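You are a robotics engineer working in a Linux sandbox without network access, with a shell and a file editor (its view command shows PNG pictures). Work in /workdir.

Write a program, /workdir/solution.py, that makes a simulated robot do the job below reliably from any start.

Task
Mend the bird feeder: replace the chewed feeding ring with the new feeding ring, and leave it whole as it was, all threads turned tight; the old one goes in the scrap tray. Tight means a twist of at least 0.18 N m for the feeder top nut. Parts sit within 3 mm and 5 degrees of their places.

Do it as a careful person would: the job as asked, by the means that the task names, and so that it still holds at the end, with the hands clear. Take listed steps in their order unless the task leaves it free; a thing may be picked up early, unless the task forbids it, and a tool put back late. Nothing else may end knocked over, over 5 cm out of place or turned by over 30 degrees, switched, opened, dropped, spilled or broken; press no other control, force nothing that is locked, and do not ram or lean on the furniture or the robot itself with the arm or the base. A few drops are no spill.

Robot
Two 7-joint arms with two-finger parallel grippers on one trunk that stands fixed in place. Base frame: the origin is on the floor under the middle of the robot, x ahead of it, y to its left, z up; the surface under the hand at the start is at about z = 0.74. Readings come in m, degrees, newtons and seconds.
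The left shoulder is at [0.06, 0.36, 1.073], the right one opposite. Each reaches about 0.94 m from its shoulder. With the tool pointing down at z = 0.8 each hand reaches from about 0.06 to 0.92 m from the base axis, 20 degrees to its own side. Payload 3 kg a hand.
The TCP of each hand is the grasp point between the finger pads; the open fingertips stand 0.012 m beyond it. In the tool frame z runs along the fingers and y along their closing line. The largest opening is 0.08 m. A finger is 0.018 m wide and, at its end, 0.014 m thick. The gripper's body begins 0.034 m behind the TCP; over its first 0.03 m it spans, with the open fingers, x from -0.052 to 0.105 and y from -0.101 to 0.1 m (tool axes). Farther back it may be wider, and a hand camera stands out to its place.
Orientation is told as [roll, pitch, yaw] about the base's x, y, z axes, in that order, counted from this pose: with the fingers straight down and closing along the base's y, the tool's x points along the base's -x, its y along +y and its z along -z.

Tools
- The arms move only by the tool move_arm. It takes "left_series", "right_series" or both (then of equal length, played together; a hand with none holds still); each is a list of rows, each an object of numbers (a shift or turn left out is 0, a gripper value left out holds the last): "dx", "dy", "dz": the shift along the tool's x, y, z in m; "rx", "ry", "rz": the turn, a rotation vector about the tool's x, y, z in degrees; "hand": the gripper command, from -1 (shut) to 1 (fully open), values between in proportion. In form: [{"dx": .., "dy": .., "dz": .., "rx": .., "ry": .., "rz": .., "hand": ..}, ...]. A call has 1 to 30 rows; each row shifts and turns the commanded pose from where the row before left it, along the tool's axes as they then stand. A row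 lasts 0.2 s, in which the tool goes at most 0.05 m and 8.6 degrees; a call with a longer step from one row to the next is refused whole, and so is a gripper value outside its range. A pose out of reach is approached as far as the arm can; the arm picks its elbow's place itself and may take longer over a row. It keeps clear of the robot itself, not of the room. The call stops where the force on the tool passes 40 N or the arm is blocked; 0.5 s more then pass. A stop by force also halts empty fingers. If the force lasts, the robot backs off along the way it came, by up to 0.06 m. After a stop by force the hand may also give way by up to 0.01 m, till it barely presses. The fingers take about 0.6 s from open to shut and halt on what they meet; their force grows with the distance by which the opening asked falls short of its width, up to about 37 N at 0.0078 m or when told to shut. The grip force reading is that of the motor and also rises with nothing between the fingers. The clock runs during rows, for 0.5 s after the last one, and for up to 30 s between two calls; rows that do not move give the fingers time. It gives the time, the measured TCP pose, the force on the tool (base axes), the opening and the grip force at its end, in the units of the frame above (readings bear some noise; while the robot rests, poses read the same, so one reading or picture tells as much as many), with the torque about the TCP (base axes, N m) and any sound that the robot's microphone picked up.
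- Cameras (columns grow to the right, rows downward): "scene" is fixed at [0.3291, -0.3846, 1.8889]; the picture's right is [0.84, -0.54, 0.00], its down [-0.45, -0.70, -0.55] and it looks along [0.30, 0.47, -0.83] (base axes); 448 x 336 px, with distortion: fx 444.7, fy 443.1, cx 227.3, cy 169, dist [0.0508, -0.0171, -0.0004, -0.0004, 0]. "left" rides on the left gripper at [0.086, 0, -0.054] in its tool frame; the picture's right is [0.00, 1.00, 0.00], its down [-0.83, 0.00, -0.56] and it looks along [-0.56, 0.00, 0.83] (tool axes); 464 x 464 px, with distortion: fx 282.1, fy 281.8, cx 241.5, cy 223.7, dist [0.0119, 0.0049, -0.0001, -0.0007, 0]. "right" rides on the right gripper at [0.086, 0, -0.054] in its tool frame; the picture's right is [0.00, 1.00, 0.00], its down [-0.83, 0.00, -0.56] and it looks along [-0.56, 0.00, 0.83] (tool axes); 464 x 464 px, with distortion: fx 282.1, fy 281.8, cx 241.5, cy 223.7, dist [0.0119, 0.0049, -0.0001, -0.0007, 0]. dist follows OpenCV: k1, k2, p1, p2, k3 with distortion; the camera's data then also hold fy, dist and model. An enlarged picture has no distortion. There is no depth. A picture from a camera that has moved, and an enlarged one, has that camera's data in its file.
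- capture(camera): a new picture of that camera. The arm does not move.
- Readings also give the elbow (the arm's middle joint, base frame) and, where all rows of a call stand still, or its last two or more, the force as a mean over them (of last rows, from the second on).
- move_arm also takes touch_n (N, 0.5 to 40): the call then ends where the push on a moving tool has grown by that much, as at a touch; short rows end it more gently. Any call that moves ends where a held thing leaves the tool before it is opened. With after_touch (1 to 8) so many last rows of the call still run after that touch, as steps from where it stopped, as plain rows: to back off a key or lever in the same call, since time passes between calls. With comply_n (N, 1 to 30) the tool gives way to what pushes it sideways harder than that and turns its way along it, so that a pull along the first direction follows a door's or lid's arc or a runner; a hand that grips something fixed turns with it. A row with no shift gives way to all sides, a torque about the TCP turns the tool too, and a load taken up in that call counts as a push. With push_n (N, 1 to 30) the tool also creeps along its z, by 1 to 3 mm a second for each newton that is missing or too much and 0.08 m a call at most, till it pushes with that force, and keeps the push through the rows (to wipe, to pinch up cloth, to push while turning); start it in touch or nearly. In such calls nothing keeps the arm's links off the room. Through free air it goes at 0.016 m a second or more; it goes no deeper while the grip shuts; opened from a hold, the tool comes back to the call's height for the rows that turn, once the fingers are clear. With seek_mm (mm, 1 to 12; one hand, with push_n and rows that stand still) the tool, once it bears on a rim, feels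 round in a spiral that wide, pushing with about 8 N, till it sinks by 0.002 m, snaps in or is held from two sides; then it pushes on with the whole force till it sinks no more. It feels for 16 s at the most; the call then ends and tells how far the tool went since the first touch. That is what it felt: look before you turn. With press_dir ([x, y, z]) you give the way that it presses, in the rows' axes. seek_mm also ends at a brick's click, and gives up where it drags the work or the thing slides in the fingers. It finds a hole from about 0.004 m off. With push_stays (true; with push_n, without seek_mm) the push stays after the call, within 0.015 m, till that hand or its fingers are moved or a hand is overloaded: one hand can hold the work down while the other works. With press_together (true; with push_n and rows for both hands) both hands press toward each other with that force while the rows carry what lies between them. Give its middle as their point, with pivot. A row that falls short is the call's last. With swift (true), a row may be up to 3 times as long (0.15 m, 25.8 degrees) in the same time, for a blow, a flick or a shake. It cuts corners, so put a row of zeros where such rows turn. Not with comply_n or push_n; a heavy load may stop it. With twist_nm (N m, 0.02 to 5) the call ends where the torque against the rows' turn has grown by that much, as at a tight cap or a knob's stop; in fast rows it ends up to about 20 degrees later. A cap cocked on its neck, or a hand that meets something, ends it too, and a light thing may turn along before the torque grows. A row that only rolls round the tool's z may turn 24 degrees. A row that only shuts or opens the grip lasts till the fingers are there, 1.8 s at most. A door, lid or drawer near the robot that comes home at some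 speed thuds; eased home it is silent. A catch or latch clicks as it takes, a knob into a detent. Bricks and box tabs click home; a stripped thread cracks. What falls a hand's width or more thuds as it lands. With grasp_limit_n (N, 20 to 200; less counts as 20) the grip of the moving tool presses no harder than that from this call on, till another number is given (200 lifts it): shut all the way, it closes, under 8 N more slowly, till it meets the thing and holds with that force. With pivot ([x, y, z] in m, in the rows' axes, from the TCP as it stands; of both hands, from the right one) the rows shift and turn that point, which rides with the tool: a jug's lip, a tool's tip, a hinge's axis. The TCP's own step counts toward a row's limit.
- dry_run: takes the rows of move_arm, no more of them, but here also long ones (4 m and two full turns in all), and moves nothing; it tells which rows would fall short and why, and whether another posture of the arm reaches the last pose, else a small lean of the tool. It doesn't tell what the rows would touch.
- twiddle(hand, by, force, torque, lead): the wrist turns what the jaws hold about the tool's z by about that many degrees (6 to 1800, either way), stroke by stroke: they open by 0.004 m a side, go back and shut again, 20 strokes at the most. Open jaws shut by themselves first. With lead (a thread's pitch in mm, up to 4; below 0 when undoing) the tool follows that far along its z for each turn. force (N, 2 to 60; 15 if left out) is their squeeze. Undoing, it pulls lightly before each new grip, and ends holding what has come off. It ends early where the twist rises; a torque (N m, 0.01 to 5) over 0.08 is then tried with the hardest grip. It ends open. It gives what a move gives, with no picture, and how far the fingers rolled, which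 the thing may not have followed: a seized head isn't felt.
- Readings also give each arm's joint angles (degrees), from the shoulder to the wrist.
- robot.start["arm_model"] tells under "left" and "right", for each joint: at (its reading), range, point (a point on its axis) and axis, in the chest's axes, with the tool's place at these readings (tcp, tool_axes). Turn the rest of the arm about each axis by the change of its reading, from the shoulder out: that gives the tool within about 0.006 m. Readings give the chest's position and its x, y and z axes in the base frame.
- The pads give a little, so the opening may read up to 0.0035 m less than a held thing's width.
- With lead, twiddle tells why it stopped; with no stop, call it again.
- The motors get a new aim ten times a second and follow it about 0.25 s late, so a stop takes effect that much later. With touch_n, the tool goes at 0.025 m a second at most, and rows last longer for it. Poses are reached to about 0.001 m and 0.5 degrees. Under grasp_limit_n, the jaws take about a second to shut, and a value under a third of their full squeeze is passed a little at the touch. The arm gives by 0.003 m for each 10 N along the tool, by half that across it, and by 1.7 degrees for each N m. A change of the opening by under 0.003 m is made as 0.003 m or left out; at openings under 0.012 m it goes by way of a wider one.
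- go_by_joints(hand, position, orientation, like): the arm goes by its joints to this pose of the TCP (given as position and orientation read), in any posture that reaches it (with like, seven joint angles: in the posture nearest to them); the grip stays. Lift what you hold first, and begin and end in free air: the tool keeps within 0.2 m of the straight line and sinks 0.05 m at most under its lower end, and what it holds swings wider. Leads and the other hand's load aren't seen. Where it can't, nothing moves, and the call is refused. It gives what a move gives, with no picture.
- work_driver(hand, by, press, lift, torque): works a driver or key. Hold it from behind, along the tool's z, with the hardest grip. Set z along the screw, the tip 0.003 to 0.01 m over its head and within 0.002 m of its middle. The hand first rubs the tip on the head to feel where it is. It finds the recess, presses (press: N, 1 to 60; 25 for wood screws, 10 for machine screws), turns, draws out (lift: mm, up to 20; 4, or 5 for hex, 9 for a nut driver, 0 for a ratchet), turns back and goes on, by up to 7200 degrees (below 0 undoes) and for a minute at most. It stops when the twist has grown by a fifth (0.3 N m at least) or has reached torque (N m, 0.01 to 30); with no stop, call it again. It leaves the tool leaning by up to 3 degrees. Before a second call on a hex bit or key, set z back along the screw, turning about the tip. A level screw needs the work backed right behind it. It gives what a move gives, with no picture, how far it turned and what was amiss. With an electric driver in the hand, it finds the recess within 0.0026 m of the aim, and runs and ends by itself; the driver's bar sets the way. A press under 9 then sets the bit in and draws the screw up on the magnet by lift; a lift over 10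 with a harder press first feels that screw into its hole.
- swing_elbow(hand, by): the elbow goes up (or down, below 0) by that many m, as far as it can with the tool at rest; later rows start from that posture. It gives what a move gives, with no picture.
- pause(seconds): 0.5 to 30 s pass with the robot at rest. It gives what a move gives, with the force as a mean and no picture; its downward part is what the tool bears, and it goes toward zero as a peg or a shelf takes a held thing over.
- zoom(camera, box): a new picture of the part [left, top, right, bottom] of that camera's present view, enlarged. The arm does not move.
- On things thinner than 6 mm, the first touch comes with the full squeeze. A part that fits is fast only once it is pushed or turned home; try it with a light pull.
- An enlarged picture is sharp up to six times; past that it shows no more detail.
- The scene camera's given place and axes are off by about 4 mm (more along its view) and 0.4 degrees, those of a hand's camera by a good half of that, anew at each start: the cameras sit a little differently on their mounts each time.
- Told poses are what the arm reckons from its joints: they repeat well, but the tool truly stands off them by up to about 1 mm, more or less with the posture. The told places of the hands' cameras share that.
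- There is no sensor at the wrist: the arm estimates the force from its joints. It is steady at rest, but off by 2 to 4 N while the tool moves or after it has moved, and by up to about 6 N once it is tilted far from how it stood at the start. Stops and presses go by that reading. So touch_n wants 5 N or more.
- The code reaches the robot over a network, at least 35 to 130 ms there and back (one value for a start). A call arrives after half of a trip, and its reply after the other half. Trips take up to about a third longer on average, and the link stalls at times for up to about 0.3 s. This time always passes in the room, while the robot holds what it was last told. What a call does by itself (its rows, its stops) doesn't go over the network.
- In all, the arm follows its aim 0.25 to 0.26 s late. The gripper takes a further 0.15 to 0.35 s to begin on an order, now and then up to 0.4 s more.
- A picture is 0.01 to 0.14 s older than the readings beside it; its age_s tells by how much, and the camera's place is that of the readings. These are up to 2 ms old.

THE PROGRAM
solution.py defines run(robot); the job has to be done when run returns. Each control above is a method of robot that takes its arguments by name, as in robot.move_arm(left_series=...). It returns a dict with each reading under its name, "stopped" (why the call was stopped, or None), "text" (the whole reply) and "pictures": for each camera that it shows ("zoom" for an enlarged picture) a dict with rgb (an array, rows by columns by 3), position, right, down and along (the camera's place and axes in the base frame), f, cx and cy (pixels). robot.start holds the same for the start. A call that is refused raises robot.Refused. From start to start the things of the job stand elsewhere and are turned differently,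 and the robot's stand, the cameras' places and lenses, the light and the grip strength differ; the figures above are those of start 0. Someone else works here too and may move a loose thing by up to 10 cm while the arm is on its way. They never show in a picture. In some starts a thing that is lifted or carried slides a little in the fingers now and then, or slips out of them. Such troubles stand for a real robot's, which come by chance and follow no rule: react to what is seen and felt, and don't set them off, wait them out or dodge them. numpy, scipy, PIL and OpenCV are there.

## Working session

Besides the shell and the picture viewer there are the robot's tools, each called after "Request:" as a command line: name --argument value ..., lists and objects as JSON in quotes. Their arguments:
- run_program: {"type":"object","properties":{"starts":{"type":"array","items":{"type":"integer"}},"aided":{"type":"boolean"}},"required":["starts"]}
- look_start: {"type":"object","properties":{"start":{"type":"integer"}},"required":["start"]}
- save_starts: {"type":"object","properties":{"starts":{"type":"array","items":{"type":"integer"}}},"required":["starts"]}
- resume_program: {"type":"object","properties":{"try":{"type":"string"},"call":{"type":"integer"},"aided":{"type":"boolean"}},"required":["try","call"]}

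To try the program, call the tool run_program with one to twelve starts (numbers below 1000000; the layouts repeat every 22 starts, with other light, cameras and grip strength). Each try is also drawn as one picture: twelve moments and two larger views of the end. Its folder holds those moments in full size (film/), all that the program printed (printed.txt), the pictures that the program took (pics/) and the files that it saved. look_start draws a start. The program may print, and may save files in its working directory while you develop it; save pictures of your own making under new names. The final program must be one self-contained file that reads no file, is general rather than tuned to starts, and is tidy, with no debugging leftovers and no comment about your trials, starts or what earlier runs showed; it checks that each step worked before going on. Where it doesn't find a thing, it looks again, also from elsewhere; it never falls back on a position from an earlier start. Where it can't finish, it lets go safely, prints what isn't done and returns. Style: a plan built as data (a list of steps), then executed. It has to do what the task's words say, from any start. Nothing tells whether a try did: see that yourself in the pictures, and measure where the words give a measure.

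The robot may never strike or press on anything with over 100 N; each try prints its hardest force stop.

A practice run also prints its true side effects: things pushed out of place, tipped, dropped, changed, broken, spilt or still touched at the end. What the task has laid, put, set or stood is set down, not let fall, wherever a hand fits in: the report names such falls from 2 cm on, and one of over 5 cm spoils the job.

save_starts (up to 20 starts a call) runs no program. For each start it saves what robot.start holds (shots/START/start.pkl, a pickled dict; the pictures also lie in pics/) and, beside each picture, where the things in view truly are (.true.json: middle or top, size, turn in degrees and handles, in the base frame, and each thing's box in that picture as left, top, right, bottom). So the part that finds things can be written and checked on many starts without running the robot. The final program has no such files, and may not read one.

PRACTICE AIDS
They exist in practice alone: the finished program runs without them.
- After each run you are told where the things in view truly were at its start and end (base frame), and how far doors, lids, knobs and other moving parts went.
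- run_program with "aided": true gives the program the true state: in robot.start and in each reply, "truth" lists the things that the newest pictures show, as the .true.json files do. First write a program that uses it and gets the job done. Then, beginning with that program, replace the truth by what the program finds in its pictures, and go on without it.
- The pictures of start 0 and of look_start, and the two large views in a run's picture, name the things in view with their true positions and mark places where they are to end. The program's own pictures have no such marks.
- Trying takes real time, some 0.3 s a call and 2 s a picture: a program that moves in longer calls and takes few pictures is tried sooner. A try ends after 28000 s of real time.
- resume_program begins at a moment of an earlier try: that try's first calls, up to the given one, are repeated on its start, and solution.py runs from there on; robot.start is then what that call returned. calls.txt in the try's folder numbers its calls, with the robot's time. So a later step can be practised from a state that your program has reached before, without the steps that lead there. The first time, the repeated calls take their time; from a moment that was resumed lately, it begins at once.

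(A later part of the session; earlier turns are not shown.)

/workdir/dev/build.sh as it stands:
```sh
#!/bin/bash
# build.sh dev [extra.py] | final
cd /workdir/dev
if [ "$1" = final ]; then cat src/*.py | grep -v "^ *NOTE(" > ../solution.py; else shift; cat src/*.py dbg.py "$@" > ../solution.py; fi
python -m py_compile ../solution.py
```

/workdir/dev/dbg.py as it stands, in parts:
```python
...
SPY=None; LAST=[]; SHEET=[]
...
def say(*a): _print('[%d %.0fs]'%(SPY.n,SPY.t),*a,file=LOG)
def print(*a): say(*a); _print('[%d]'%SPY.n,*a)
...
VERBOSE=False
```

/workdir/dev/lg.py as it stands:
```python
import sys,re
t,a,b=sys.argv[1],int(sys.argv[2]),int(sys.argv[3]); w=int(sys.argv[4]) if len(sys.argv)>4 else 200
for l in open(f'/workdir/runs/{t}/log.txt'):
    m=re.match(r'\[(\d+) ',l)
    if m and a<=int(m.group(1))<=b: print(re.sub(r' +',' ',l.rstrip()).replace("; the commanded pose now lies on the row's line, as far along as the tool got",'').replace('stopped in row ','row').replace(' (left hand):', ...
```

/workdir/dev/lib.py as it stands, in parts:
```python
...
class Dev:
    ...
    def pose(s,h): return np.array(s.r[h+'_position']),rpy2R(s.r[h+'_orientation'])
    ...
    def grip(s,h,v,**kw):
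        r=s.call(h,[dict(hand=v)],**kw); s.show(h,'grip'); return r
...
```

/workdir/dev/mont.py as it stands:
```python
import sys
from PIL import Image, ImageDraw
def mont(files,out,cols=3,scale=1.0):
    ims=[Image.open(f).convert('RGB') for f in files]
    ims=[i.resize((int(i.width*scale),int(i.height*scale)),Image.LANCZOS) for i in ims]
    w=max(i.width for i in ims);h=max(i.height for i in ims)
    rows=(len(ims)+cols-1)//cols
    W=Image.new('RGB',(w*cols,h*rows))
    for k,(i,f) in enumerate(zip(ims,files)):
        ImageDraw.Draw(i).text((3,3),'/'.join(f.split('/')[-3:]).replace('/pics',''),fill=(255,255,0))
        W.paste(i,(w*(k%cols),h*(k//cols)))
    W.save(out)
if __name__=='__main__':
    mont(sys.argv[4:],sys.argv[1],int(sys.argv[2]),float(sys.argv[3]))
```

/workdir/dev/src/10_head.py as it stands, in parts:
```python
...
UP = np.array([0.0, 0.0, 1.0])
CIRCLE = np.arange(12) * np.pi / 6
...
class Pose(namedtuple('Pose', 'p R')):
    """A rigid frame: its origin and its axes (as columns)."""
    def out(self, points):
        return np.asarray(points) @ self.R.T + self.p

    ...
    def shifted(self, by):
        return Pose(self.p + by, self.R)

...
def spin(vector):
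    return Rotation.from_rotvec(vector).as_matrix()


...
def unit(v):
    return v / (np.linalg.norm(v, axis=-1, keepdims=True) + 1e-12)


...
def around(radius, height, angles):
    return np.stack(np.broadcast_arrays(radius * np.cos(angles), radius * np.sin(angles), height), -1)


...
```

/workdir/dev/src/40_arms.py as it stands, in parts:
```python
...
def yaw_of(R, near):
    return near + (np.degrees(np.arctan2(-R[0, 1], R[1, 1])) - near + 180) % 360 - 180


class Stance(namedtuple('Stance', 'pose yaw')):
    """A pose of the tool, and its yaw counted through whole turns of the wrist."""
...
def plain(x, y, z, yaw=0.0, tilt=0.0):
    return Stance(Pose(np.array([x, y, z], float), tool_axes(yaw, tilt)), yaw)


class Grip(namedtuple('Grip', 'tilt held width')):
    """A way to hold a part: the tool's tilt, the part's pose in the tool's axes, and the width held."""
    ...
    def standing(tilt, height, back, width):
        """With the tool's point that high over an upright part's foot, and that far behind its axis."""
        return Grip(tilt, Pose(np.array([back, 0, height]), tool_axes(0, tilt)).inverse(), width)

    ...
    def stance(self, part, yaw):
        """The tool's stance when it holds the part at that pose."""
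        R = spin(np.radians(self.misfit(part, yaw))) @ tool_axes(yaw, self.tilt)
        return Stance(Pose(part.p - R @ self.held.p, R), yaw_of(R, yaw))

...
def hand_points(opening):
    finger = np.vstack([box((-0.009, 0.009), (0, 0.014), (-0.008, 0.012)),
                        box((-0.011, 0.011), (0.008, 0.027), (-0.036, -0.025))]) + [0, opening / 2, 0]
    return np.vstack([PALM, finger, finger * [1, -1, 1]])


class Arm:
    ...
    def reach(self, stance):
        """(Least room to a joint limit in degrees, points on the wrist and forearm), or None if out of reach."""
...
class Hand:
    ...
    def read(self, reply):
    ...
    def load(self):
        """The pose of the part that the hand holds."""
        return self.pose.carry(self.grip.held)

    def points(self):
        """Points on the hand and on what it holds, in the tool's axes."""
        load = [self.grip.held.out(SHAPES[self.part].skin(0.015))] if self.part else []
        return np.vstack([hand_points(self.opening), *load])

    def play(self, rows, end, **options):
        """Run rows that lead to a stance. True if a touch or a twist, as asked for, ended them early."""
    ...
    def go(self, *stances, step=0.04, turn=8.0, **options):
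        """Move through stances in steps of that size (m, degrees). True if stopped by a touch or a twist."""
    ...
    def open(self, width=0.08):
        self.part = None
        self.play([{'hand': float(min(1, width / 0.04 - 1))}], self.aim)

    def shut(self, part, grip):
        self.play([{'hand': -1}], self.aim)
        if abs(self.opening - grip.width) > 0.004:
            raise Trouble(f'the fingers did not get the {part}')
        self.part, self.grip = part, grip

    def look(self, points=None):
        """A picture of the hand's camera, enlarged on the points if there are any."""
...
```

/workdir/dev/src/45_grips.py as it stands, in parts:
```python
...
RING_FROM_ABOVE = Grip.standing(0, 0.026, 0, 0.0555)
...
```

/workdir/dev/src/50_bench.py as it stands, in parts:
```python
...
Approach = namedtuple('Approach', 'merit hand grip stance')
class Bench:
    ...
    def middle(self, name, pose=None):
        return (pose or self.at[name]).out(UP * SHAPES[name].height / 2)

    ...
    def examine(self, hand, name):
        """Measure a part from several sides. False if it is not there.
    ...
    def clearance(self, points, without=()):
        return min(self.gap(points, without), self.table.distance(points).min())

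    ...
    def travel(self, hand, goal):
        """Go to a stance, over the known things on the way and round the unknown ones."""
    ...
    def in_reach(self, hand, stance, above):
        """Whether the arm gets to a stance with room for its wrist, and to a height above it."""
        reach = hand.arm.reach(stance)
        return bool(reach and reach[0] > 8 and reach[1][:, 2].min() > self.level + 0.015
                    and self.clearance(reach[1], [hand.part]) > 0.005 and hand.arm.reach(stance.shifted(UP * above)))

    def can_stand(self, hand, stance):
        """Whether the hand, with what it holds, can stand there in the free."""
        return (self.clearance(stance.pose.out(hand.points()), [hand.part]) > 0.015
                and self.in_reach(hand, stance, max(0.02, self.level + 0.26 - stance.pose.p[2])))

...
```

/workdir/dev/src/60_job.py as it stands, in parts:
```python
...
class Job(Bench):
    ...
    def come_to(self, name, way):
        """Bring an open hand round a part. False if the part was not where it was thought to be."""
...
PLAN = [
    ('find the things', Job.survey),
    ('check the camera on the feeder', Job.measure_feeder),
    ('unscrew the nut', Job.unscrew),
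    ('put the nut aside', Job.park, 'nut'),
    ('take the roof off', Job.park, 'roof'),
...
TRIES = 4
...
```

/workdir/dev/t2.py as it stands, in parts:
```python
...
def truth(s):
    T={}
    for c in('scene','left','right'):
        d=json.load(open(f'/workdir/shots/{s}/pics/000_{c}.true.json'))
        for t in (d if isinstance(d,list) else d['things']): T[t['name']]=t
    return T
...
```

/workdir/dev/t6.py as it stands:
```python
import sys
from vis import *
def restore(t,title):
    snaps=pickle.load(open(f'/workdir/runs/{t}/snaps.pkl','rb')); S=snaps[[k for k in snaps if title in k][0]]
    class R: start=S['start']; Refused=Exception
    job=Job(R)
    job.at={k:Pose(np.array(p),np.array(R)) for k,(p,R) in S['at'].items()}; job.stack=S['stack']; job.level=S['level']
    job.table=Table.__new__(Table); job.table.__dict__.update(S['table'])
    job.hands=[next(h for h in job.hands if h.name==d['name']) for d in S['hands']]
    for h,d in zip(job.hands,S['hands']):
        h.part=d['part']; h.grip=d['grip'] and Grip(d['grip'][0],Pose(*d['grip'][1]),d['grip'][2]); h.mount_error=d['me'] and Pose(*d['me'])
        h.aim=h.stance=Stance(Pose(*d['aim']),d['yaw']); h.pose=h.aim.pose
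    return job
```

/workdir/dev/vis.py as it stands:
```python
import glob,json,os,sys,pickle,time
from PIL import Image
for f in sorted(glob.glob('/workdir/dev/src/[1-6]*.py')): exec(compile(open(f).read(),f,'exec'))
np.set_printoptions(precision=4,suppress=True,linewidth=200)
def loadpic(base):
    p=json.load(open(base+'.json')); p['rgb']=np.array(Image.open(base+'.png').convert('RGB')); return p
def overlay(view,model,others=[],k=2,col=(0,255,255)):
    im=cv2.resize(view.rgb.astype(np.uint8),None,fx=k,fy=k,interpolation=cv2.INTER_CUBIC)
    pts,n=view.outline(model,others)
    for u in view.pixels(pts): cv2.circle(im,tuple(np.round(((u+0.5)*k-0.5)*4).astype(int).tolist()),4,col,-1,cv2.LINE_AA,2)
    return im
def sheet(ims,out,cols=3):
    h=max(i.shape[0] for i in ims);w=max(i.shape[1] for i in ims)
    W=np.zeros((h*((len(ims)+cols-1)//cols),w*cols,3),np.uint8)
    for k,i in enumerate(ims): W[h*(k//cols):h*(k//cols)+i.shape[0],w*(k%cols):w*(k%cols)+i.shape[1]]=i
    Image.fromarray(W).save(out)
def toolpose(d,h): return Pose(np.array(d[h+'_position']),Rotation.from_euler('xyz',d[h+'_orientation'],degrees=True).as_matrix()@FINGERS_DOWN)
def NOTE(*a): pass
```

View /workdir/runs/024_start14/fits0.jpg

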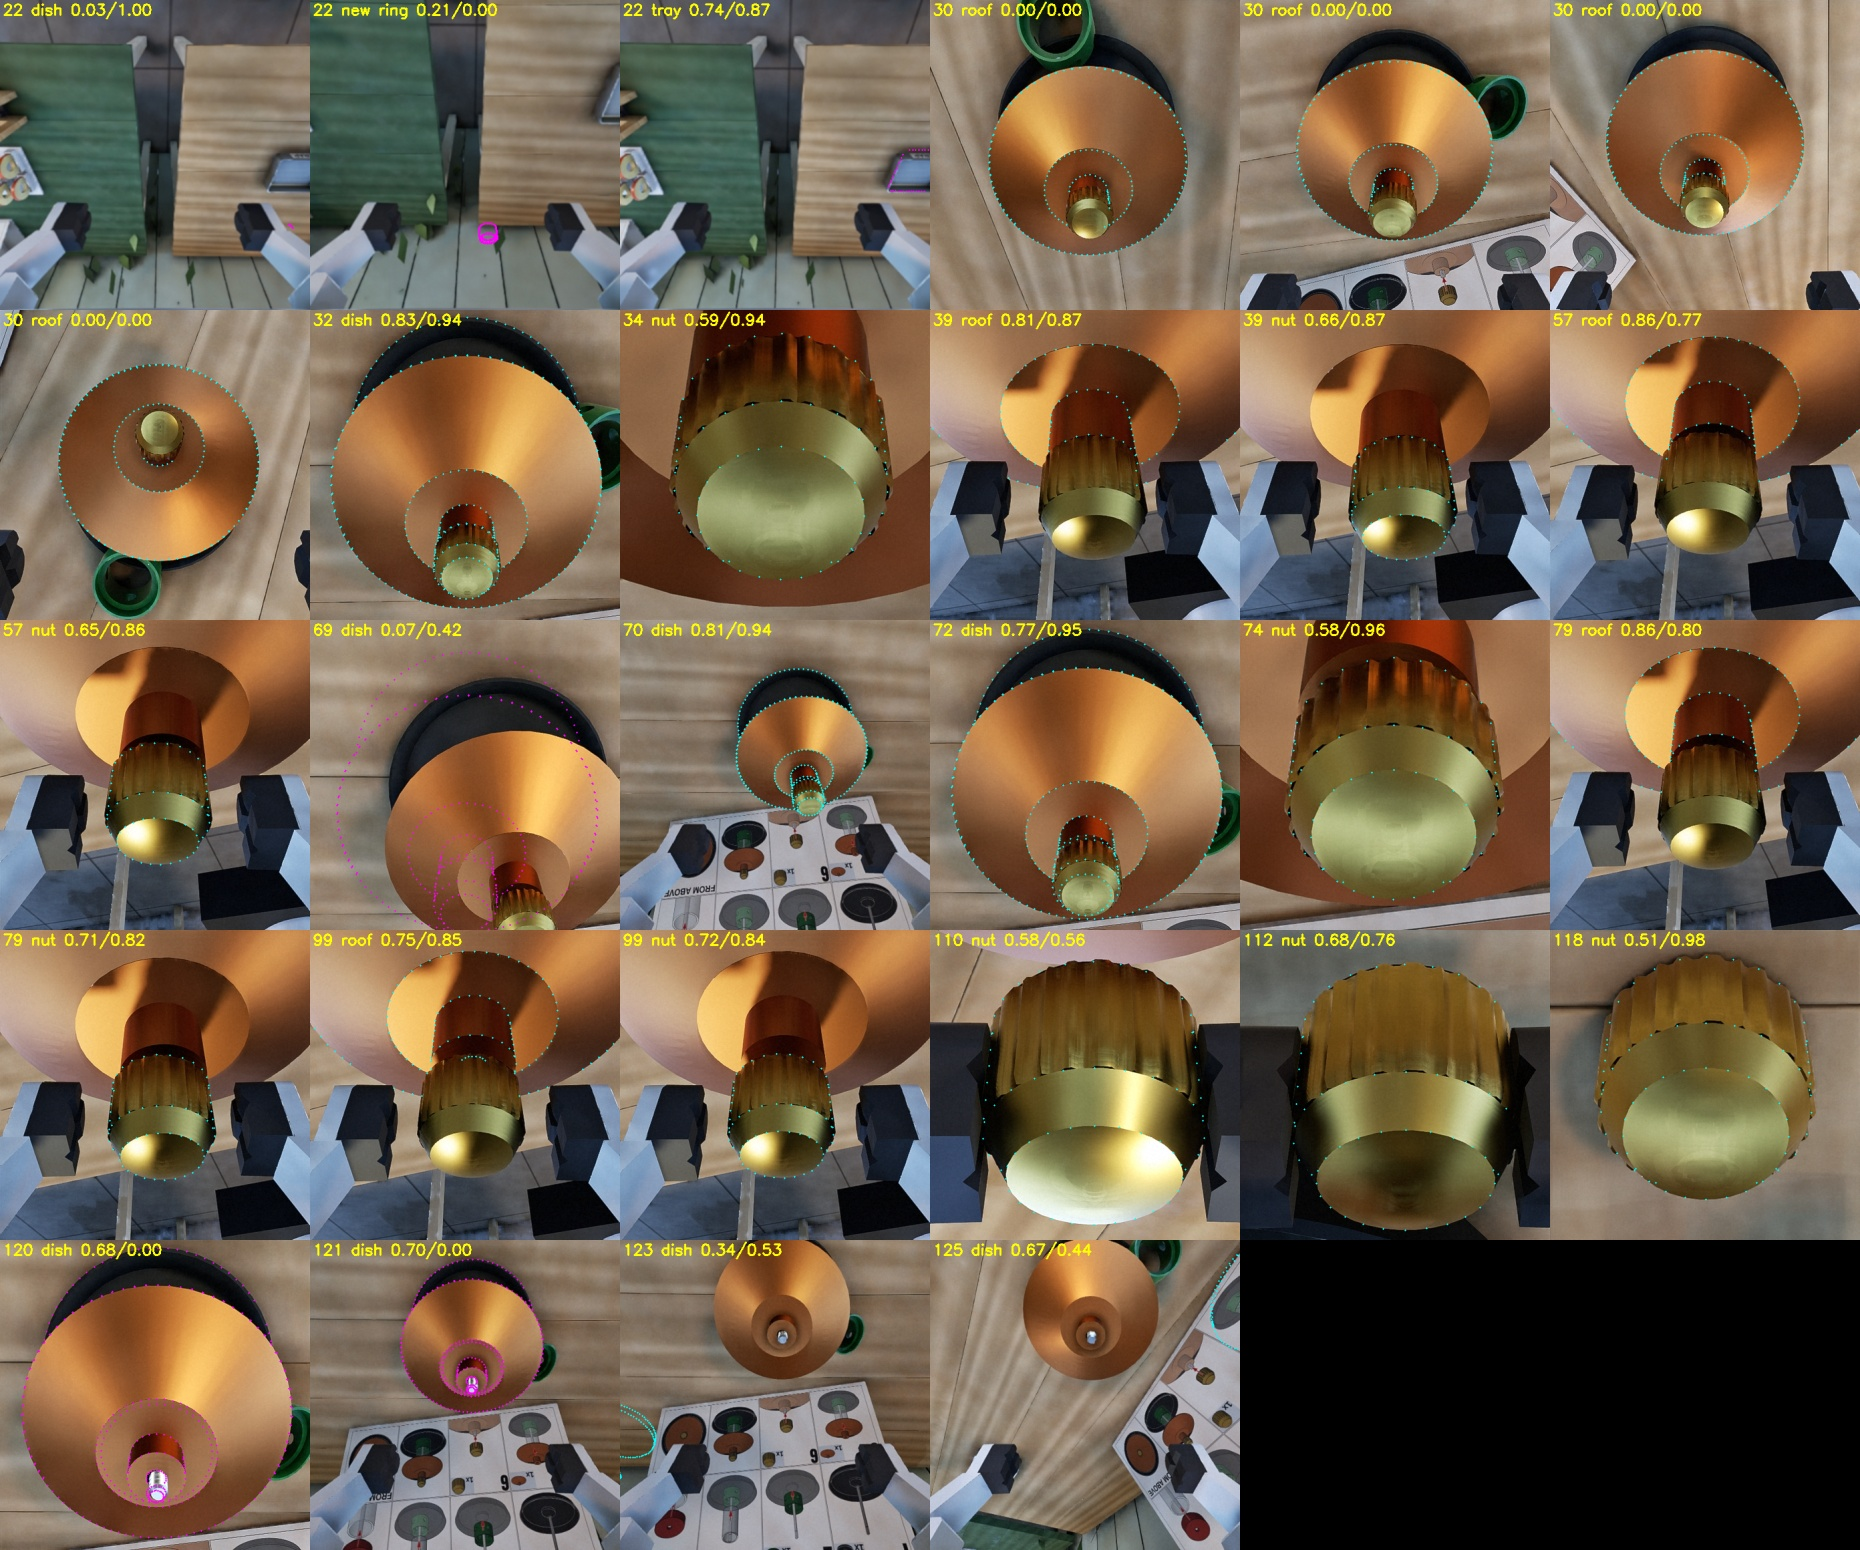

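```bash
cd /workdir/dev; cat x2.py | head -60; python lg.py 024_start4 22 175 200 | grep -v "held\|lowered\|spot\| mv .*touch" | cut -c1-200 | head -70
```

```text
def exp(job):
    name='tube'; hand=job.take(name)
    way=job.approach([hand],[hand.grip],job.seat(name),[*job.stack,name],hand.held,0.002); yaw=way.stance.yaw
    goal=job.aim_at_rod(hand,yaw)
    hand.go(hand.grip.stance(goal.shifted(UP*0.03),yaw,hand.held),step=0.012)
    for off in ([0,0,0],[0.002,0,0],[0,-0.002,0],[-0.0015,0.0015,0],[0.0015,0.0025,0]):
        aim=goal.shifted(np.array(off))
        hand.settle(hand.grip.stance(aim.shifted(UP*0.013),yaw,hand.held),0.001)
        over=job.lower(hand,aim,7)
        if over>0.003:
            r=job.robot.move_arm(left_series=[{}]*3,push_n=7,seek_mm=4,press_dir=(hand.pose.R.T@-UP).tolist())
            hand.read(r); hand.aim=hand.stance
            say('seek',off,r['stopped'],r['text'][:700].split('\n')[0:3],hand.force)
            say(' at',goal.into(hand.pose.carry(hand.held).p)*1000)
            p=job.inspect(hand)
        say('dish',SPY.truth['bird feeder dish'])
        hand.go(hand.aim.shifted(UP*0.016),step=0.004)
PLAN[:]=[('exp',exp)]
[22 26s] found dish [0.6213 0.2865 0.7388] lean 0.0 (6, np.float64(2.32)) err [ 1.3 -1.5 -1.6] tilt 0 yaw -168.0
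[22 26s] found new ring [0.6507 0.2145 0.7407] lean 0.0 (3, np.float64(0.9)) err [ 5.7 -7.5 -12.3] tilt 22 yaw -118.0
[22 26s] found tray [ 0.651 -0.3322 0.7388] lean 0.0 (4, np.float64(2.73)) err [ 1. -2.2 -1.2] tilt 0 yaw -90.0
[22 26s] STEP check the camera on the feeder cpu 9
[30 48s] exam roof left cam [ 2. -0.2 -2.1] [0.6208 0.2876 0.847 ] axis [-0.0004 0.0022 1. ] lean 0.1 [('0', [0.82, 0.83, 0.86, 0.87])] err [ 0.8 -0.4 1. ] tilt 0 yaw -168.0
[30 48s] STEP unscrew the nut cpu 11
[32 55s] seen dish [0.6202 0.2873 0.7414] lean 0.3 0.84/0.89 err [ 0.6 -0.5 1. ] tilt 0 yaw -168.0
[34 56s] seen nut [0.6203 0.2878 0.8916] lean 0.4 0.58/0.92 err [ 0.4 -0.2 1.6] tilt 0 yaw -168.0
[39 64s] seen roof [0.6208 0.2875 0.8469] lean 0.1 0.82/0.64 err [ 0.8 -0.5 0.9] tilt 0 yaw -168.0
[39 64s] seen nut [0.6214 0.2872 0.8917] lean 0.2 0.61/0.87 0.61/0.87 0.58/0.86 err [ 1.4 -0.8 1.7] tilt 0 yaw -168.0
[39 64s] gap 0.81
[44 72s] mv l [0.6211 0.288 0.9049] yaw -170 d [ 0.2 1.9 -1.1] F [-6.6 1. 15.3] T [ 0.01 0.49 -0.05] w 0.0253 {'push_n': 15}
[45 76s] mv l [0.6207 0.2867 0.9058] yaw 100 d [-0.4 -1.3 -0. ] F [-2.5 -0.9 3.6] T [-0.21 0.39 0.03] w 0.0253 {'push_n': 4}
[58 105s] seen roof [0.6218 0.2875 0.8471] lean 0.0 0.89/0.77 err [ 0.8 -0.5 1.1] tilt 0 yaw -168.0
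[58 105s] seen nut [0.6225 0.287 0.8951] lean 0.1 0.70/0.87 0.66/0.89 0.67/0.87 err [ 1.5 -1. 2.1] tilt 0 yaw 25.0
[58 105s] gap 4.03
[75 141s] seen roof [0.6231 0.2868 0.8471] lean 0.1 0.78/0.75 err [ 1. -0.2 1.1] tilt 0 yaw -168.0
[75 141s] seen nut [0.6231 0.2867 0.8979] lean 0.1 0.67/0.88 0.66/0.88 0.63/0.87 err [ 1.1 -0.3 1.9] tilt 0 yaw -124.0
[75 141s] gap 6.74
[89 166s] STEP put the nut aside cpu 13
[97 180s] seen nut [0.4602 0.29 0.7411] lean 0.1 0.64/0.94 err [1.3 0. 1.1] tilt 0 yaw 32.0
[97 180s] STEP take the roof off cpu 13
[97 180s] way roof left tilt 0 yaw 0 lean 0 lands 0
[99 182s] seen dish [0.6226 0.2867 0.7416] lean 0.3 0.80/0.83 err [ 1. -0.1 1.2] tilt 0 yaw -168.0
[101 184s] seen roof [0.6231 0.2871 0.8471] lean 0.1 0.85/0.96 err [1.1 0.1 1.1] tilt 0 yaw -168.0
[115 206s] seen roof [0.5003 0.1096 0.7412] lean 0.1 0.87/0.97 err [ 0.3 -0.3 1.2] tilt 0 yaw -169.0
[115 206s] STEP take the collar off cpu 15
[115 206s] way collar left tilt 0 yaw 0 lean 0 lands 0
[117 209s] seen dish [0.6223 0.2868 0.7418] lean 0.2 0.73/0.85 err [ 0.4 -0.4 1.4] tilt 0 yaw -168.0
[119 210s] seen collar [0.6226 0.2865 0.8511] lean 0.1 0.95/0.99 err [ 0.6 -0.5 1.1] tilt 0 yaw -168.0
[133 231s] seen collar [0.4806 0.3898 0.7412] lean 0.1 0.96/0.98 err [ 0.6 -0.2 1.2] tilt 0 yaw -168.0
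[133 231s] STEP get the new ring ready cpu 16
[141 248s] exam new ring left cam [ 2. -0.2 -2.1] [0.6509 0.2113 0.7567] axis [ 0.2634 -0.3013 0.9164] lean 23.6 [('24', [0.86, 0.88, 0.91, 0.91]), ('156', [0.73, 0.74, 0.74, 0.89])] err [ 0.6 -1.1 1.
[141 248s] way new ring left tilt 0 yaw -17 lean 24 lands 0
[143 259s] seen new ring [0.6511 0.2115 0.7562] lean 23.5 0.85/0.89 err [ 0.9 -0.9 0.7] tilt 23 yaw -55.0
[149 268s] Trouble: the new ring slipped out of the fingers.
[152 271s] sighted new ring ('0.55', array([0.6796, 0.1932, 0.7523]), 'lean 22', 'err [ 7.2 -6.5 -2.1] tilt 36 yaw -52.0')
[160 288s] exam new ring left cam [ 2. -0.2 -2.1] [0.6686 0.202 0.7571] axis [ 0.3147 -0.5062 0.8029] lean 36.6 [('37', [0.86, 0.88, 0.89, 0.89]), ('177', [0.2, 0.25, 0.29, 0.43]), ('143', [0.68, 0.74
[169 313s] exam new ring left cam [ 2. -0.2 -2.1] [0.6687 0.2018 0.7568] axis [ 0.3139 -0.506 0.8034] lean 36.5 [('37', [0.82, 0.88, 0.88, 0.92]), ('140', [0.62, 0.7, 0.71, 0.74])] err [ 0.4 -0.3 0.2]
[169 313s] Trouble: no hand can get at the new ring.
```

```bash
cd /workdir/dev; cat > xj.py <<'E'
def rel(job,hand,tag,pic=False):
    v=hand.look()
    d,r=SPY.truth['bird feeder dish'],SPY.truth['new feeding ring']
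    c=np.array(r['centre'])-d['centre']
    say('REL %-14s'%tag,'ring c',r['centre'],'r %.1f'%(np.hypot(*c[:2])*1000),'brg-yaw %.0f'%(np.degrees(np.arctan2(c[1],c[0]))-d['yaw']),'tilt',r['tilt'],'dyaw',r['yaw']-d['yaw'],'| dish',d['centre'],d['tilt'],d['yaw'],'| F',hand.force,'T',hand.torque,'w',hand.opening)
def grab(job,hand,grip=RING_FROM_ABOVE,flip=None):
    name='new ring'
    job.examine(hand,name)
    ring=job.at[name]; out=unit((ring.p-job.at['dish'].p)*[1,1,0]); brg=np.degrees(np.arctan2(out[1],out[0]))
    for yaw in ([brg,brg-180,brg+180] if flip is None else [brg+flip]):
        st=grip.stance(ring,yaw)
        gap=job.clearance(st.pose.out(hand_points(0.08)),[name]); say('yaw',yaw,'gap',gap,job.in_reach(hand,st,0.1))
        if gap>0.002 and job.in_reach(hand,st,0.1): break
    job.come_to(name,Approach(0,hand,grip,st))
    hand.shut(name,grip)
    return out
def about(st,point,vec):
    R=spin(np.radians(vec)); return Stance(Pose(point+R@(st.pose.p-point),R@st.pose.R),yaw_of(R@st.pose.R,st.yaw))
E
cat > x3.py <<'E'
def exp(job):
    global VERBOSE
    hand=job.hands[0]; out=grab(job,hand); VERBOSE=True
    tan=np.cross(UP,out); ax=hand.load.axis; s0=hand.aim; c=hand.load.out(UP*0.003)
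    rel(job,hand,'gripped')
    s1=s0.shifted(ax*0.008)
    hand.go(s1,step=0.002); rel(job,hand,'pulled')
    for k in range(2):
        hand.read(job.robot.pause(seconds=30)); rel(job,hand,'waited')
    for amp in (5,10):
        for k in range(3):
            hand.go(about(s1,c,ax*amp),about(s1,c,-ax*amp),s1,turn=4)
        rel(job,hand,'twist %d'%amp)
    for amp in (10,20):
        hand.go(about(s1,c,-tan*amp),turn=4); rel(job,hand,'in %d'%amp)
        hand.go(about(s1,c,tan*amp),turn=4); rel(job,hand,'out %d'%amp)
        hand.go(s1,turn=4)
    hand.go(s0,step=0.002); rel(job,hand,'back')
    hand.open(); rel(job,hand,'open')
PLAN[:]=[('exp',exp)]
E
python mkres.py 024_start5 'new ring ready'; ./build.sh dev res.py xj.py x3.py
```

```text
resume 024_start5 call 131 get the new ring ready
```

Request:
resume_program --try "024_start5" --call 131 --aided true

```text
start 5: the program ran to its end; ended at 346 s after 42 calls; force stops 0; side effects: none; picture: runs/025_start5/film.png
truly, at the start (base frame, m): bird feeder dish middle [0.591, 0.268, 0.823], turned -111.0 degrees; new feeding ring middle [0.586, 0.361, 0.766], turned -100.0 degrees; seed tube middle [0.591, 0.269, 0.818], turned -110.0 degrees; feeder roof middle [0.591, 0.268, 0.87], turned -110.0 degrees; feeder top nut middle [0.591, 0.266, 0.904], turned -111.0 degrees; chewed feeding ring middle [0.59, 0.27, 0.768], turned -110.0 degrees; feeder scrap top [0.65, -0.18, 0.744], turned -90.0 degrees; scrap tray middle [0.65, -0.18, 0.755], turned -90.0 degrees; bird feeder leaflet middle [0.862, 0.041, 0.873], turned -85.0 degrees
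truly, at the end (base frame, m): bird feeder dish middle [0.604, 0.258, 0.822], turned -103.0 degrees; new feeding ring middle [0.586, 0.35, 0.768], turned -92.0 degrees; seed tube middle [0.605, 0.258, 0.817], turned -141.0 degrees; tube collar middle [0.441, 0.369, 0.749], turned -109.0 degrees; feeder roof middle [0.462, 0.109, 0.762], turned -109.0 degrees; feeder top nut middle [0.441, 0.269, 0.752], turned 29.0 degrees; chewed feeding ring middle [0.605, 0.259, 0.767], turned -125.0 degrees; feeder scrap top [0.65, -0.18, 0.744], turned -90.0 degrees; bird feeder leaflet middle [0.862, 0.041, 0.873], turned -85.0 degrees
[173] The feeder is mended and the chewed ring is in the scrap tray.
```

```bash
cd /workdir/dev; python lg.py 025_start5 0 999 260 | grep "REL\|yaw.*gap\|Trouble\|exam"
```

```text
[139 232s] exam new ring left cam [ 1.5 0.3 -1.6] [0.5839 0.356 0.7512] axis [-0.1178 0.3741 0.9199] lean 23.1 [('23', [0.62, 0.85, 0.93, 0.96]), ('158', [0.33, 0.62, 0.74, 0.79])] err [-1.2 0.7 0.7] tilt 23 yaw -99.0
[139 232s] yaw 92.19139186960919 gap 0.00516165648311237 True
[145 246s] REL gripped ring c [0.582, 0.362, 0.767] r 93.5 brg-yaw 204 tilt 23 dyaw 11.0 | dish [0.592, 0.269, 0.823] 1 -108.0 | F [-3. 2.5 0.3] T [-0.19 -0.31 -0.42] w 0.0562
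[147 248s] REL pulled ring c [0.581, 0.365, 0.771] r 95.2 brg-yaw 204 tilt 22 dyaw 11.0 | dish [0.596, 0.271, 0.824] 3 -105.0 | F [-2.2 0.7 -8.8] T [-0.26 -0.65 -0.45] w 0.0562
[149 278s] REL waited ring c [0.584, 0.364, 0.767] r 93.1 brg-yaw 204 tilt 23 dyaw 11.0 | dish [0.608, 0.274, 0.822] 1 -99.0 | F [-0.3 1.1 1.2] T [ 0.08 -0.48 0.06] w 0.0554
[151 309s] REL waited ring c [0.584, 0.365, 0.767] r 94.1 brg-yaw 204 tilt 24 dyaw 11.0 | dish [0.608, 0.274, 0.822] 1 -99.0 | F [-0.3 0.3 0.5] T [-0.23 -0.59 -0.1 ] w 0.0554
[155 316s] REL twist 5 ring c [0.583, 0.366, 0.767] r 93.6 brg-yaw 205 tilt 24 dyaw 11.0 | dish [0.605, 0.275, 0.822] 1 -101.0 | F [0.5 2.2 5.2] T [ 0.17 -0.39 0.21] w 0.0554
[159 325s] REL twist 10 ring c [0.582, 0.366, 0.767] r 93.4 brg-yaw 204 tilt 24 dyaw 11.0 | dish [0.603, 0.275, 0.822] 1 -101.0 | F [-1.1 1.8 7.1] T [ 0.22 -0.47 -0.11] w 0.0554
[161 327s] REL in 10 ring c [0.583, 0.362, 0.767] r 93.2 brg-yaw 204 tilt 24 dyaw 11.0 | dish [0.603, 0.271, 0.822] 1 -102.0 | F [-1.1 2.8 -0.7] T [-0.07 -0.73 0.04] w 0.0554
[163 330s] REL out 10 ring c [0.582, 0.366, 0.768] r 93.9 brg-yaw 205 tilt 25 dyaw 11.0 | dish [0.605, 0.275, 0.822] 1 -101.0 | F [-1.6 -1. 6.3] T [ 0.05 -0.89 -0.39] w 0.0558
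[166 335s] REL in 20 ring c [0.585, 0.35, 0.768] r 93.2 brg-yaw 204 tilt 24 dyaw 11.0 | dish [0.605, 0.259, 0.822] 1 -102.0 | F [-2.6 2.7 -4.9] T [-0.01 -0.6 -0.13] w 0.0554
[168 340s] REL out 20 ring c [0.584, 0.358, 0.768] r 94.6 brg-yaw 204 tilt 26 dyaw 10.0 | dish [0.606, 0.266, 0.822] 1 -101.0 | F [-2.3 2.9 0. ] T [ 0.03 -0.69 -0.36] w 0.0554
[171 344s] REL back ring c [0.586, 0.351, 0.768] r 93.9 brg-yaw 204 tilt 25 dyaw 10.0 | dish [0.605, 0.259, 0.822] 1 -102.0 | F [-1.6 2.2 8.4] T [-0.12 -0.45 -0.08] w 0.0558
[173 346s] REL open ring c [0.586, 0.35, 0.768] r 93.7 brg-yaw 204 tilt 25 dyaw 11.0 | dish [0.604, 0.258, 0.822] 1 -103.0 | F [-0.2 1.8 0.7] T [ 0.02 -0.21 -0.06] w 0.08
```

```bash
cd /workdir/dev; cat > x3.py <<'E'
def exp(job):
    hand=job.hands[0]; job.examine(hand,'new ring'); m=job.middle('new ring')
    for yaw,tilt in ((140,75),(110,75),(80,70),(175,70),(40,60),(-30,60),(-60,60),(-100,50),(0,0),(90,0),(-90,0)):
        for back,up in ((0.07,0.03),(0.1,0.05),(0.13,0.07),(0.16,0.1)):
            s=plain(*(m+UP*up),yaw,tilt); s=s.shifted(-s.pose.axis*back)
            if job.can_stand(hand,s):
                job.travel(hand,s); hand.look(m+around(0.04,0.0,CIRCLE)-UP*0.008); say(yaw,tilt,back); break
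PLAN[:]=[('exp',exp)]
E
./build.sh dev res.py xj.py x3.py
```

```text
(no output)
```

Request:
resume_program --try "024_start5" --call 131 --aided true

```text
start 5: the program ran to its end; ended at 266 s after 24 calls; force stops 0; side effects: none; picture: runs/026_start5/film.png
truly, at the start (base frame, m): bird feeder dish middle [0.591, 0.268, 0.823], turned -111.0 degrees; new feeding ring middle [0.586, 0.361, 0.766], turned -100.0 degrees; seed tube middle [0.591, 0.269, 0.818], turned -110.0 degrees; feeder roof middle [0.591, 0.268, 0.87], turned -110.0 degrees; feeder top nut middle [0.591, 0.266, 0.904], turned -111.0 degrees; chewed feeding ring middle [0.59, 0.27, 0.768], turned -110.0 degrees; feeder scrap top [0.65, -0.18, 0.744], turned -90.0 degrees; scrap tray middle [0.65, -0.18, 0.755], turned -90.0 degrees; bird feeder leaflet middle [0.862, 0.041, 0.873], turned -85.0 degrees
truly, at the end (base frame, m): bird feeder dish middle [0.589, 0.269, 0.823], turned -110.0 degrees; new feeding ring middle [0.583, 0.362, 0.767], turned -99.0 degrees; seed tube middle [0.589, 0.269, 0.818], turned -110.0 degrees; tube collar middle [0.441, 0.369, 0.749], turned -109.0 degrees; feeder roof middle [0.462, 0.109, 0.762], turned -109.0 degrees; feeder top nut middle [0.441, 0.269, 0.752], turned 29.0 degrees; chewed feeding ring middle [0.589, 0.27, 0.768], turned -110.0 degrees; feeder scrap top [0.65, -0.18, 0.744], turned -90.0 degrees; bird feeder leaflet middle [0.862, 0.041, 0.873], turned -85.0 degrees
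[155] The feeder is mended and the chewed ring is in the scrap tray.
```

```bash
cd /workdir/runs/026_start5; tail -12 log.txt | cut -c1-100; ls pics/*zoom.png | tail -12; python /workdir/dev/mont.py /workdir/dev/m.png 4 1 $(ls pics/*zoom.png | tail -8)
```

```text
[131 0s] STEP exp cpu 0
[139 232s] exam new ring left cam [ 1.5  0.3 -1.6] [0.5841 0.3558 0.7512] axis [-0.1216  0.3767  0.9
[141 241s] 140 75 0.07
[143 242s] 110 75 0.07
[145 244s] 80 70 0.07
[147 246s] 40 60 0.07
[149 252s] -100 50 0.16
[151 256s] 0 0 0.1
[153 260s] 90 0 0.07
[155 266s] -90 0 0.07
[155 266s] The feeder is mended and the chewed ring is in the scrap tray.
pics/162_zoom.png
pics/164_zoom.png
pics/166_zoom.png
pics/169_zoom.png
pics/171_zoom.png
pics/173_zoom.png
pics/175_zoom.png
pics/178_zoom.png
pics/180_zoom.png
pics/182_zoom.png
pics/185_zoom.png
pics/187_zoom.png
```

View /workdir/dev/m.png

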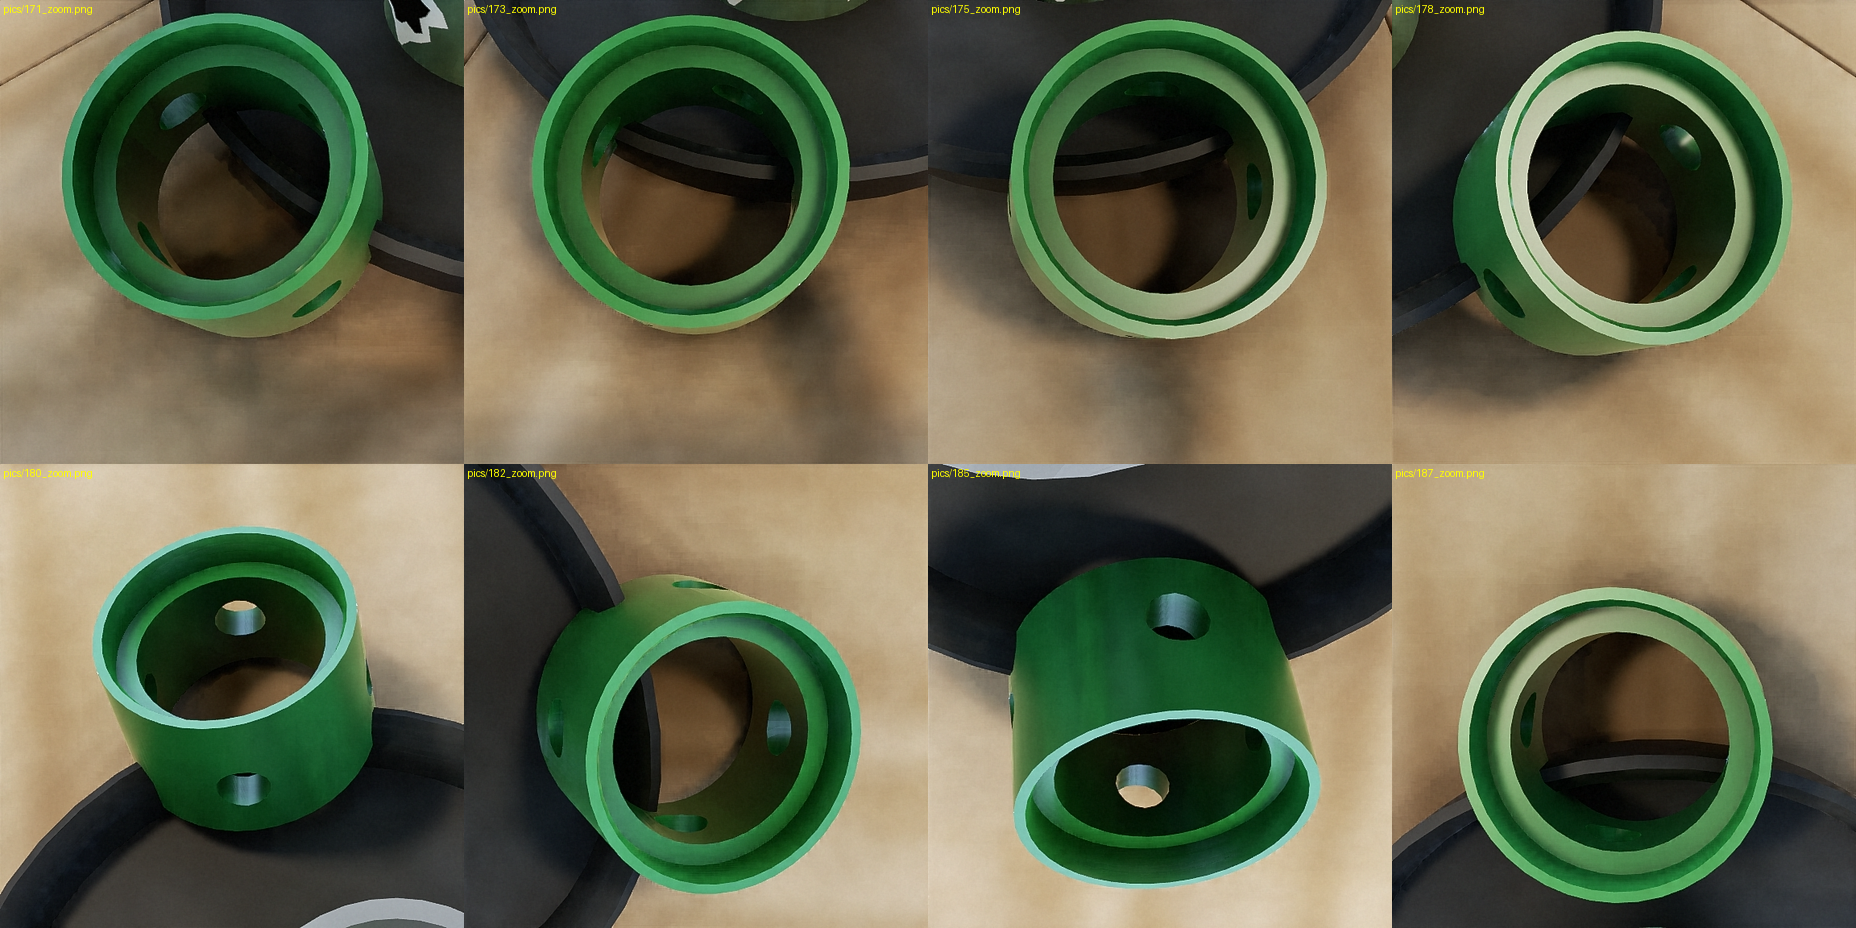

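```bash
cd /workdir/dev; python lg.py 024_start9 0 145 200 | grep "dish\|roof\|new ring" | grep -v "held\|lowered\|spot" | cut -c1-220; python - <<'E'
import json,glob
for t in ('024_start9','024_start14','024_start4'):
    print(t, glob.glob(f'/workdir/runs/{t}/pics/*true*')[:3])
E
python lg.py 024_start4 141 152 250
```

```text
[22 24s] found dish [0.6945 0.1844 0.7401] lean 0.0 (7, np.float64(2.79)) err [ 1.5 -2.6 -0.3] tilt 0 yaw -61.0
[22 24s] found new ring [0.6595 0.2703 0.7404] lean 0.0 (5, np.float64(2.29)) err [ 1.5 -3.7 -7.6] tilt 20 yaw -88.0
[30 46s] exam roof left cam [ 2.2 1.2 -4.6] [0.6932 0.186 0.8475] axis [ 0.0031 -0.0008 1. ] lean 0.2 [('0', [0.83, 0.84, 0.85, 0.87])] err [-0.7 -0.1 1.5] tilt 0 yaw -60.0
[32 52s] seen dish [0.6929 0.186 0.7416] lean 0.2 0.77/0.82 err [ 0.1 -1. 1.2] tilt 0 yaw -61.0
[39 61s] seen roof [0.6935 0.186 0.8481] lean 0.3 0.82/1.00 err [-0.4 -0. 2.1] tilt 0 yaw -60.0
[58 102s] seen roof [0.6937 0.1907 0.8479] lean 0.1 0.86/1.00 err [-0.2 -0.2 1.9] tilt 0 yaw -57.0
[76 139s] seen roof [0.6949 0.191 0.8475] lean 0.2 0.75/1.00 err [-0.1 0. 1.5] tilt 0 yaw -57.0
[90 161s] STEP take the roof off cpu 13
[90 161s] way roof left tilt 0 yaw 0 lean 0 lands 0
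[92 164s] seen dish [0.6946 0.1915 0.7414] lean 0.1 0.80/0.86 err [-0.2 -0.4 1. ] tilt 0 yaw -61.0
[94 165s] seen roof [0.695 0.1913 0.8475] lean 0.1 0.85/0.97 err [-0.1 -0.6 1.5] tilt 0 yaw -57.0
[108 185s] seen roof [0.5805 0.0097 0.7415] lean 0.1 0.88/0.95 err [-0.5 -0.3 1.5] tilt 0 yaw -57.0
[110 188s] seen dish [0.6943 0.1918 0.7422] lean 0.2 0.67/0.96 err [-0.6 -0.4 1.8] tilt 0 yaw -61.0
[126 210s] STEP get the new ring ready cpu 16
[134 225s] exam new ring left cam [ 2.2 1.2 -4.6] [0.6678 0.29 0.7522] axis [-0.0983 0.3916 0.9149] lean 23.8 [('3', [0.23, 0.25, 0.37, 0.5]), ('24', [0.6, 0.86, 0.9, 0.95]), ('172', [0.25, 0.41, 0.51
[134 225s] way new ring left tilt 0 yaw -75 lean 24 lands 0
[137 238s] seen new ring [0.6677 0.2904 0.7524] lean 23.8 0.82/0.68 err [-0.2 0.4 0.8] tilt 24 yaw -129.0
024_start9 []
024_start14 []
024_start4 []
[141 248s] exam new ring left cam [ 2. -0.2 -2.1] [0.6509 0.2113 0.7567] axis [ 0.2634 -0.3013 0.9164] lean 23.6 [('24', [0.86, 0.88, 0.91, 0.91]), ('156', [0.73, 0.74, 0.74, 0.89])] err [ 0.6 -1.1 1.2] tilt 23 yaw -55.0
[141 248s] way new ring left tilt 0 yaw -17 lean 24 lands 0
[143 259s] seen new ring [0.6511 0.2115 0.7562] lean 23.5 0.85/0.89 err [ 0.9 -0.9 0.7] tilt 23 yaw -55.0
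[145 263s] mv l [0.6582 0.2032 0.7805] yaw -20 d [ 0.2 -0.5 0.5] F [ 2.8 -0.1 -1.3] T [-0.01 0.46 0.27] w 0.0798 {'touch_n': 9}
[147 266s] mv l [0.6579 0.2051 0.7897] yaw -20 d [-0.1 1.4 -2.3] F [ 3.9 0. -9. ] T [ 0.1 0.51 -0.43] w 0.055 {'touch_n': 12}
[148 266s] held new ring off [ 1.1 -0.1 -0.3] tilt 1.4 0.77/0.87 0.77/0.87 err [ 1. -0.4 0.7] tilt 23 yaw -51.0
[148 266s] spot new ring [0.62 0.47 0.741]
[149 268s] mv l [0.6573 0.2036 0.9296] yaw -19 d [ 38.8 -266.1 131.6] F [ 3.3 -3.4 1.2] T [0.21 0.45 0.07] w 0.0016 row5 the held thing left the tool;
[149 268s] Trouble: the new ring slipped out of the fingers.
[152 271s] sighted new ring ('0.55', array([0.6796, 0.1932, 0.7523]), 'lean 22', 'err [ 7.2 -6.5 -2.1] tilt 36 yaw -52.0')
```

```bash
cd /workdir/dev; cat >> xj.py <<'E'
def hold_down(job,force=20):
    h=job.hands[1]; dish=job.at['dish']
    to=unit((h.arm.points[0]-dish.p)*[1,1,0]); b0=np.degrees(np.arctan2(to[1],to[0]))
    h.play([{'hand':-1}],h.aim)
    for db in (0,15,-15,30):
        b=np.radians(b0+db); p=dish.p+around(0.058,0.0225,b)
        for yaw in (b0+db,b0+db+360):
            s=plain(*p,yaw,50)
            pts=s.pose.out(hand_points(0)); re=h.arm.reach(s)
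            say('hold',db,yaw,re and re[0],job.clearance(pts,['dish']),pts[:,2].min(),s.pose.axis)
            if re and re[0]>3: break
        else: continue
        break
    job.travel(h,s.shifted(UP*0.03))
    h.go(s.shifted(-UP*0.006),step=0.003,touch_n=6)
    h.play([{}]*10,h.aim,push_n=force,press_dir=(-UP@h.pose.R).tolist(),push_stays=True)
    return h
E
cat > x3.py <<'E'
def exp(job):
    global VERBOSE
    hand=job.hands[0]; out=grab(job,hand,Grip.standing(0,0.021,0,0.0555)); VERBOSE=True
    rel(job,hand,'gripped')
    hold_down(job,25)
    tan=np.cross(UP,out); ax=hand.load.axis; s0=hand.aim; c=hand.load.out(UP*0.003)
    rel(job,hand,'held down')
    for amp in (5,-5,10,-10,20,-20,0):
        hand.go(about(s0,c,ax*amp).shifted(ax*0.002),turn=4,touch_n=35); rel(job,hand,'twist %d'%amp)
    hand.go(s0.shifted(ax*0.015),step=0.003,touch_n=30); rel(job,hand,'pull')
    hand.go(s0,step=0.002,touch_n=30); rel(job,hand,'back')
    hand.open(); rel(job,hand,'open')
PLAN[:]=[('exp',exp)]; TRIES=1
E
./build.sh dev res.py xj.py x3.py; python - <<'E'
from t6 import *
job=restore('024_start5','new ring ready')
h=job.hands[1]; dish=job.at['dish']
to=unit((h.arm.points[0]-dish.p)*[1,1,0]); b0=np.degrees(np.arctan2(to[1],to[0]))
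for yaw in (b0,b0+360,b0+180):
    s=plain(*(dish.p+around(0.058,0.0225,np.radians(b0))),yaw,50); re=h.arm.reach(s)
    print(yaw,re and re[0],s.pose.axis,job.clearance(s.pose.out(hand_points(0)),['dish']))
print(job.at)
E
```

```text
-129.8566341310606 None [ 0.4909  0.5881 -0.6428] 0.011479746499376123
230.1433658689394 22.357273338862417 [ 0.4909  0.5881 -0.6428] 0.011479746499376116
50.14336586893941 None [-0.4909 -0.5881 -0.6428] 0.0
{'rod': Pose(p=array([0.5872, 0.2714, 0.7515]), R=array([[ 1.    ,  0.0037,  0.0044],
       [-0.0036,  0.9997, -0.0258],
       [-0.0045,  0.0258,  0.9997]])), 'old ring': Pose(p=array([0.5872, 0.2714, 0.7515]), R=array([[ 1.    ,  0.0037,  0.0044],
       [-0.0036,  0.9997, -0.0258],
       [-0.0045,  0.0258,  0.9997]])), 'tube': Pose(p=array([0.5873, 0.2707, 0.7795]), R=array([[ 1.    ,  0.0037,  0.0044],
       [-0.0036,  0.9997, -0.0258],
       [-0.0045,  0.0258,  0.9997]])), 'collar': Pose(p=array([0.4397, 0.3698, 0.7408]), R=array([[ 1.,  0.,  0.],
       [-0.,  1.,  0.],
       [ 0.,  0.,  1.]])), 'roof': Pose(p=array([0.4609, 0.1094, 0.7409]), R=array([[ 1.,  0.,  0.],
       [-0.,  1.,  0.],
       [ 0.,  0.,  1.]])), 'nut': Pose(p=array([0.4402, 0.2694, 0.7408]), R=array([[ 1.,  0.,  0.],
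       [-0.,  1.,  0.],
       [ 0.,  0.,  1.]])), 'dish': Pose(p=array([0.5871, 0.2717, 0.7435]), R=array([[ 1.    ,  0.0037,  0.0044],
       [-0.0036,  0.9997, -0.0258],
       [-0.0045,  0.0258,  0.9997]])), 'new ring': Pose(p=array([0.5867, 0.362 , 0.7385]), R=array([[ 1.    ,  0.0002,  0.    ],
       [-0.0002,  1.    ,  0.    ],
       [ 0.    ,  0.    ,  1.    ]])), 'tray': Pose(p=array([ 0.6465, -0.1758,  0.7387]), R=array([[-0.0136, -0.9998,  0.0145],
       [ 0.9999, -0.0136,  0.0056],
       [-0.0054,  0.0146,  0.9999]]))}
```

Request:
resume_program --try "024_start5" --call 131 --aided true

```text
start 5: the program ran to its end; ended at 295 s after 39 calls; force stops 0; side effects: none; picture: runs/027_start5/film.png
truly, at the start (base frame, m): bird feeder dish middle [0.591, 0.268, 0.823], turned -111.0 degrees; new feeding ring middle [0.586, 0.361, 0.766], turned -100.0 degrees; seed tube middle [0.591, 0.269, 0.818], turned -110.0 degrees; feeder roof middle [0.591, 0.268, 0.87], turned -110.0 degrees; feeder top nut middle [0.591, 0.266, 0.904], turned -111.0 degrees; chewed feeding ring middle [0.59, 0.27, 0.768], turned -110.0 degrees; feeder scrap top [0.65, -0.18, 0.744], turned -90.0 degrees; scrap tray middle [0.65, -0.18, 0.755], turned -90.0 degrees; bird feeder leaflet middle [0.862, 0.041, 0.873], turned -85.0 degrees
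truly, at the end (base frame, m): bird feeder dish middle [0.581, 0.252, 0.821], turned -122.0 degrees; new feeding ring middle [0.593, 0.347, 0.768], turned -110.0 degrees; seed tube middle [0.583, 0.252, 0.817], turned -127.0 degrees; feeder roof middle [0.462, 0.109, 0.762], turned -109.0 degrees; feeder top nut middle [0.441, 0.269, 0.752], turned 29.0 degrees; chewed feeding ring middle [0.582, 0.253, 0.767], turned -128.0 degrees; feeder scrap top [0.65, -0.18, 0.744], turned -90.0 degrees
[161] Trouble: the new ring slipped out of the fingers.
[170] Not done: exp.
```

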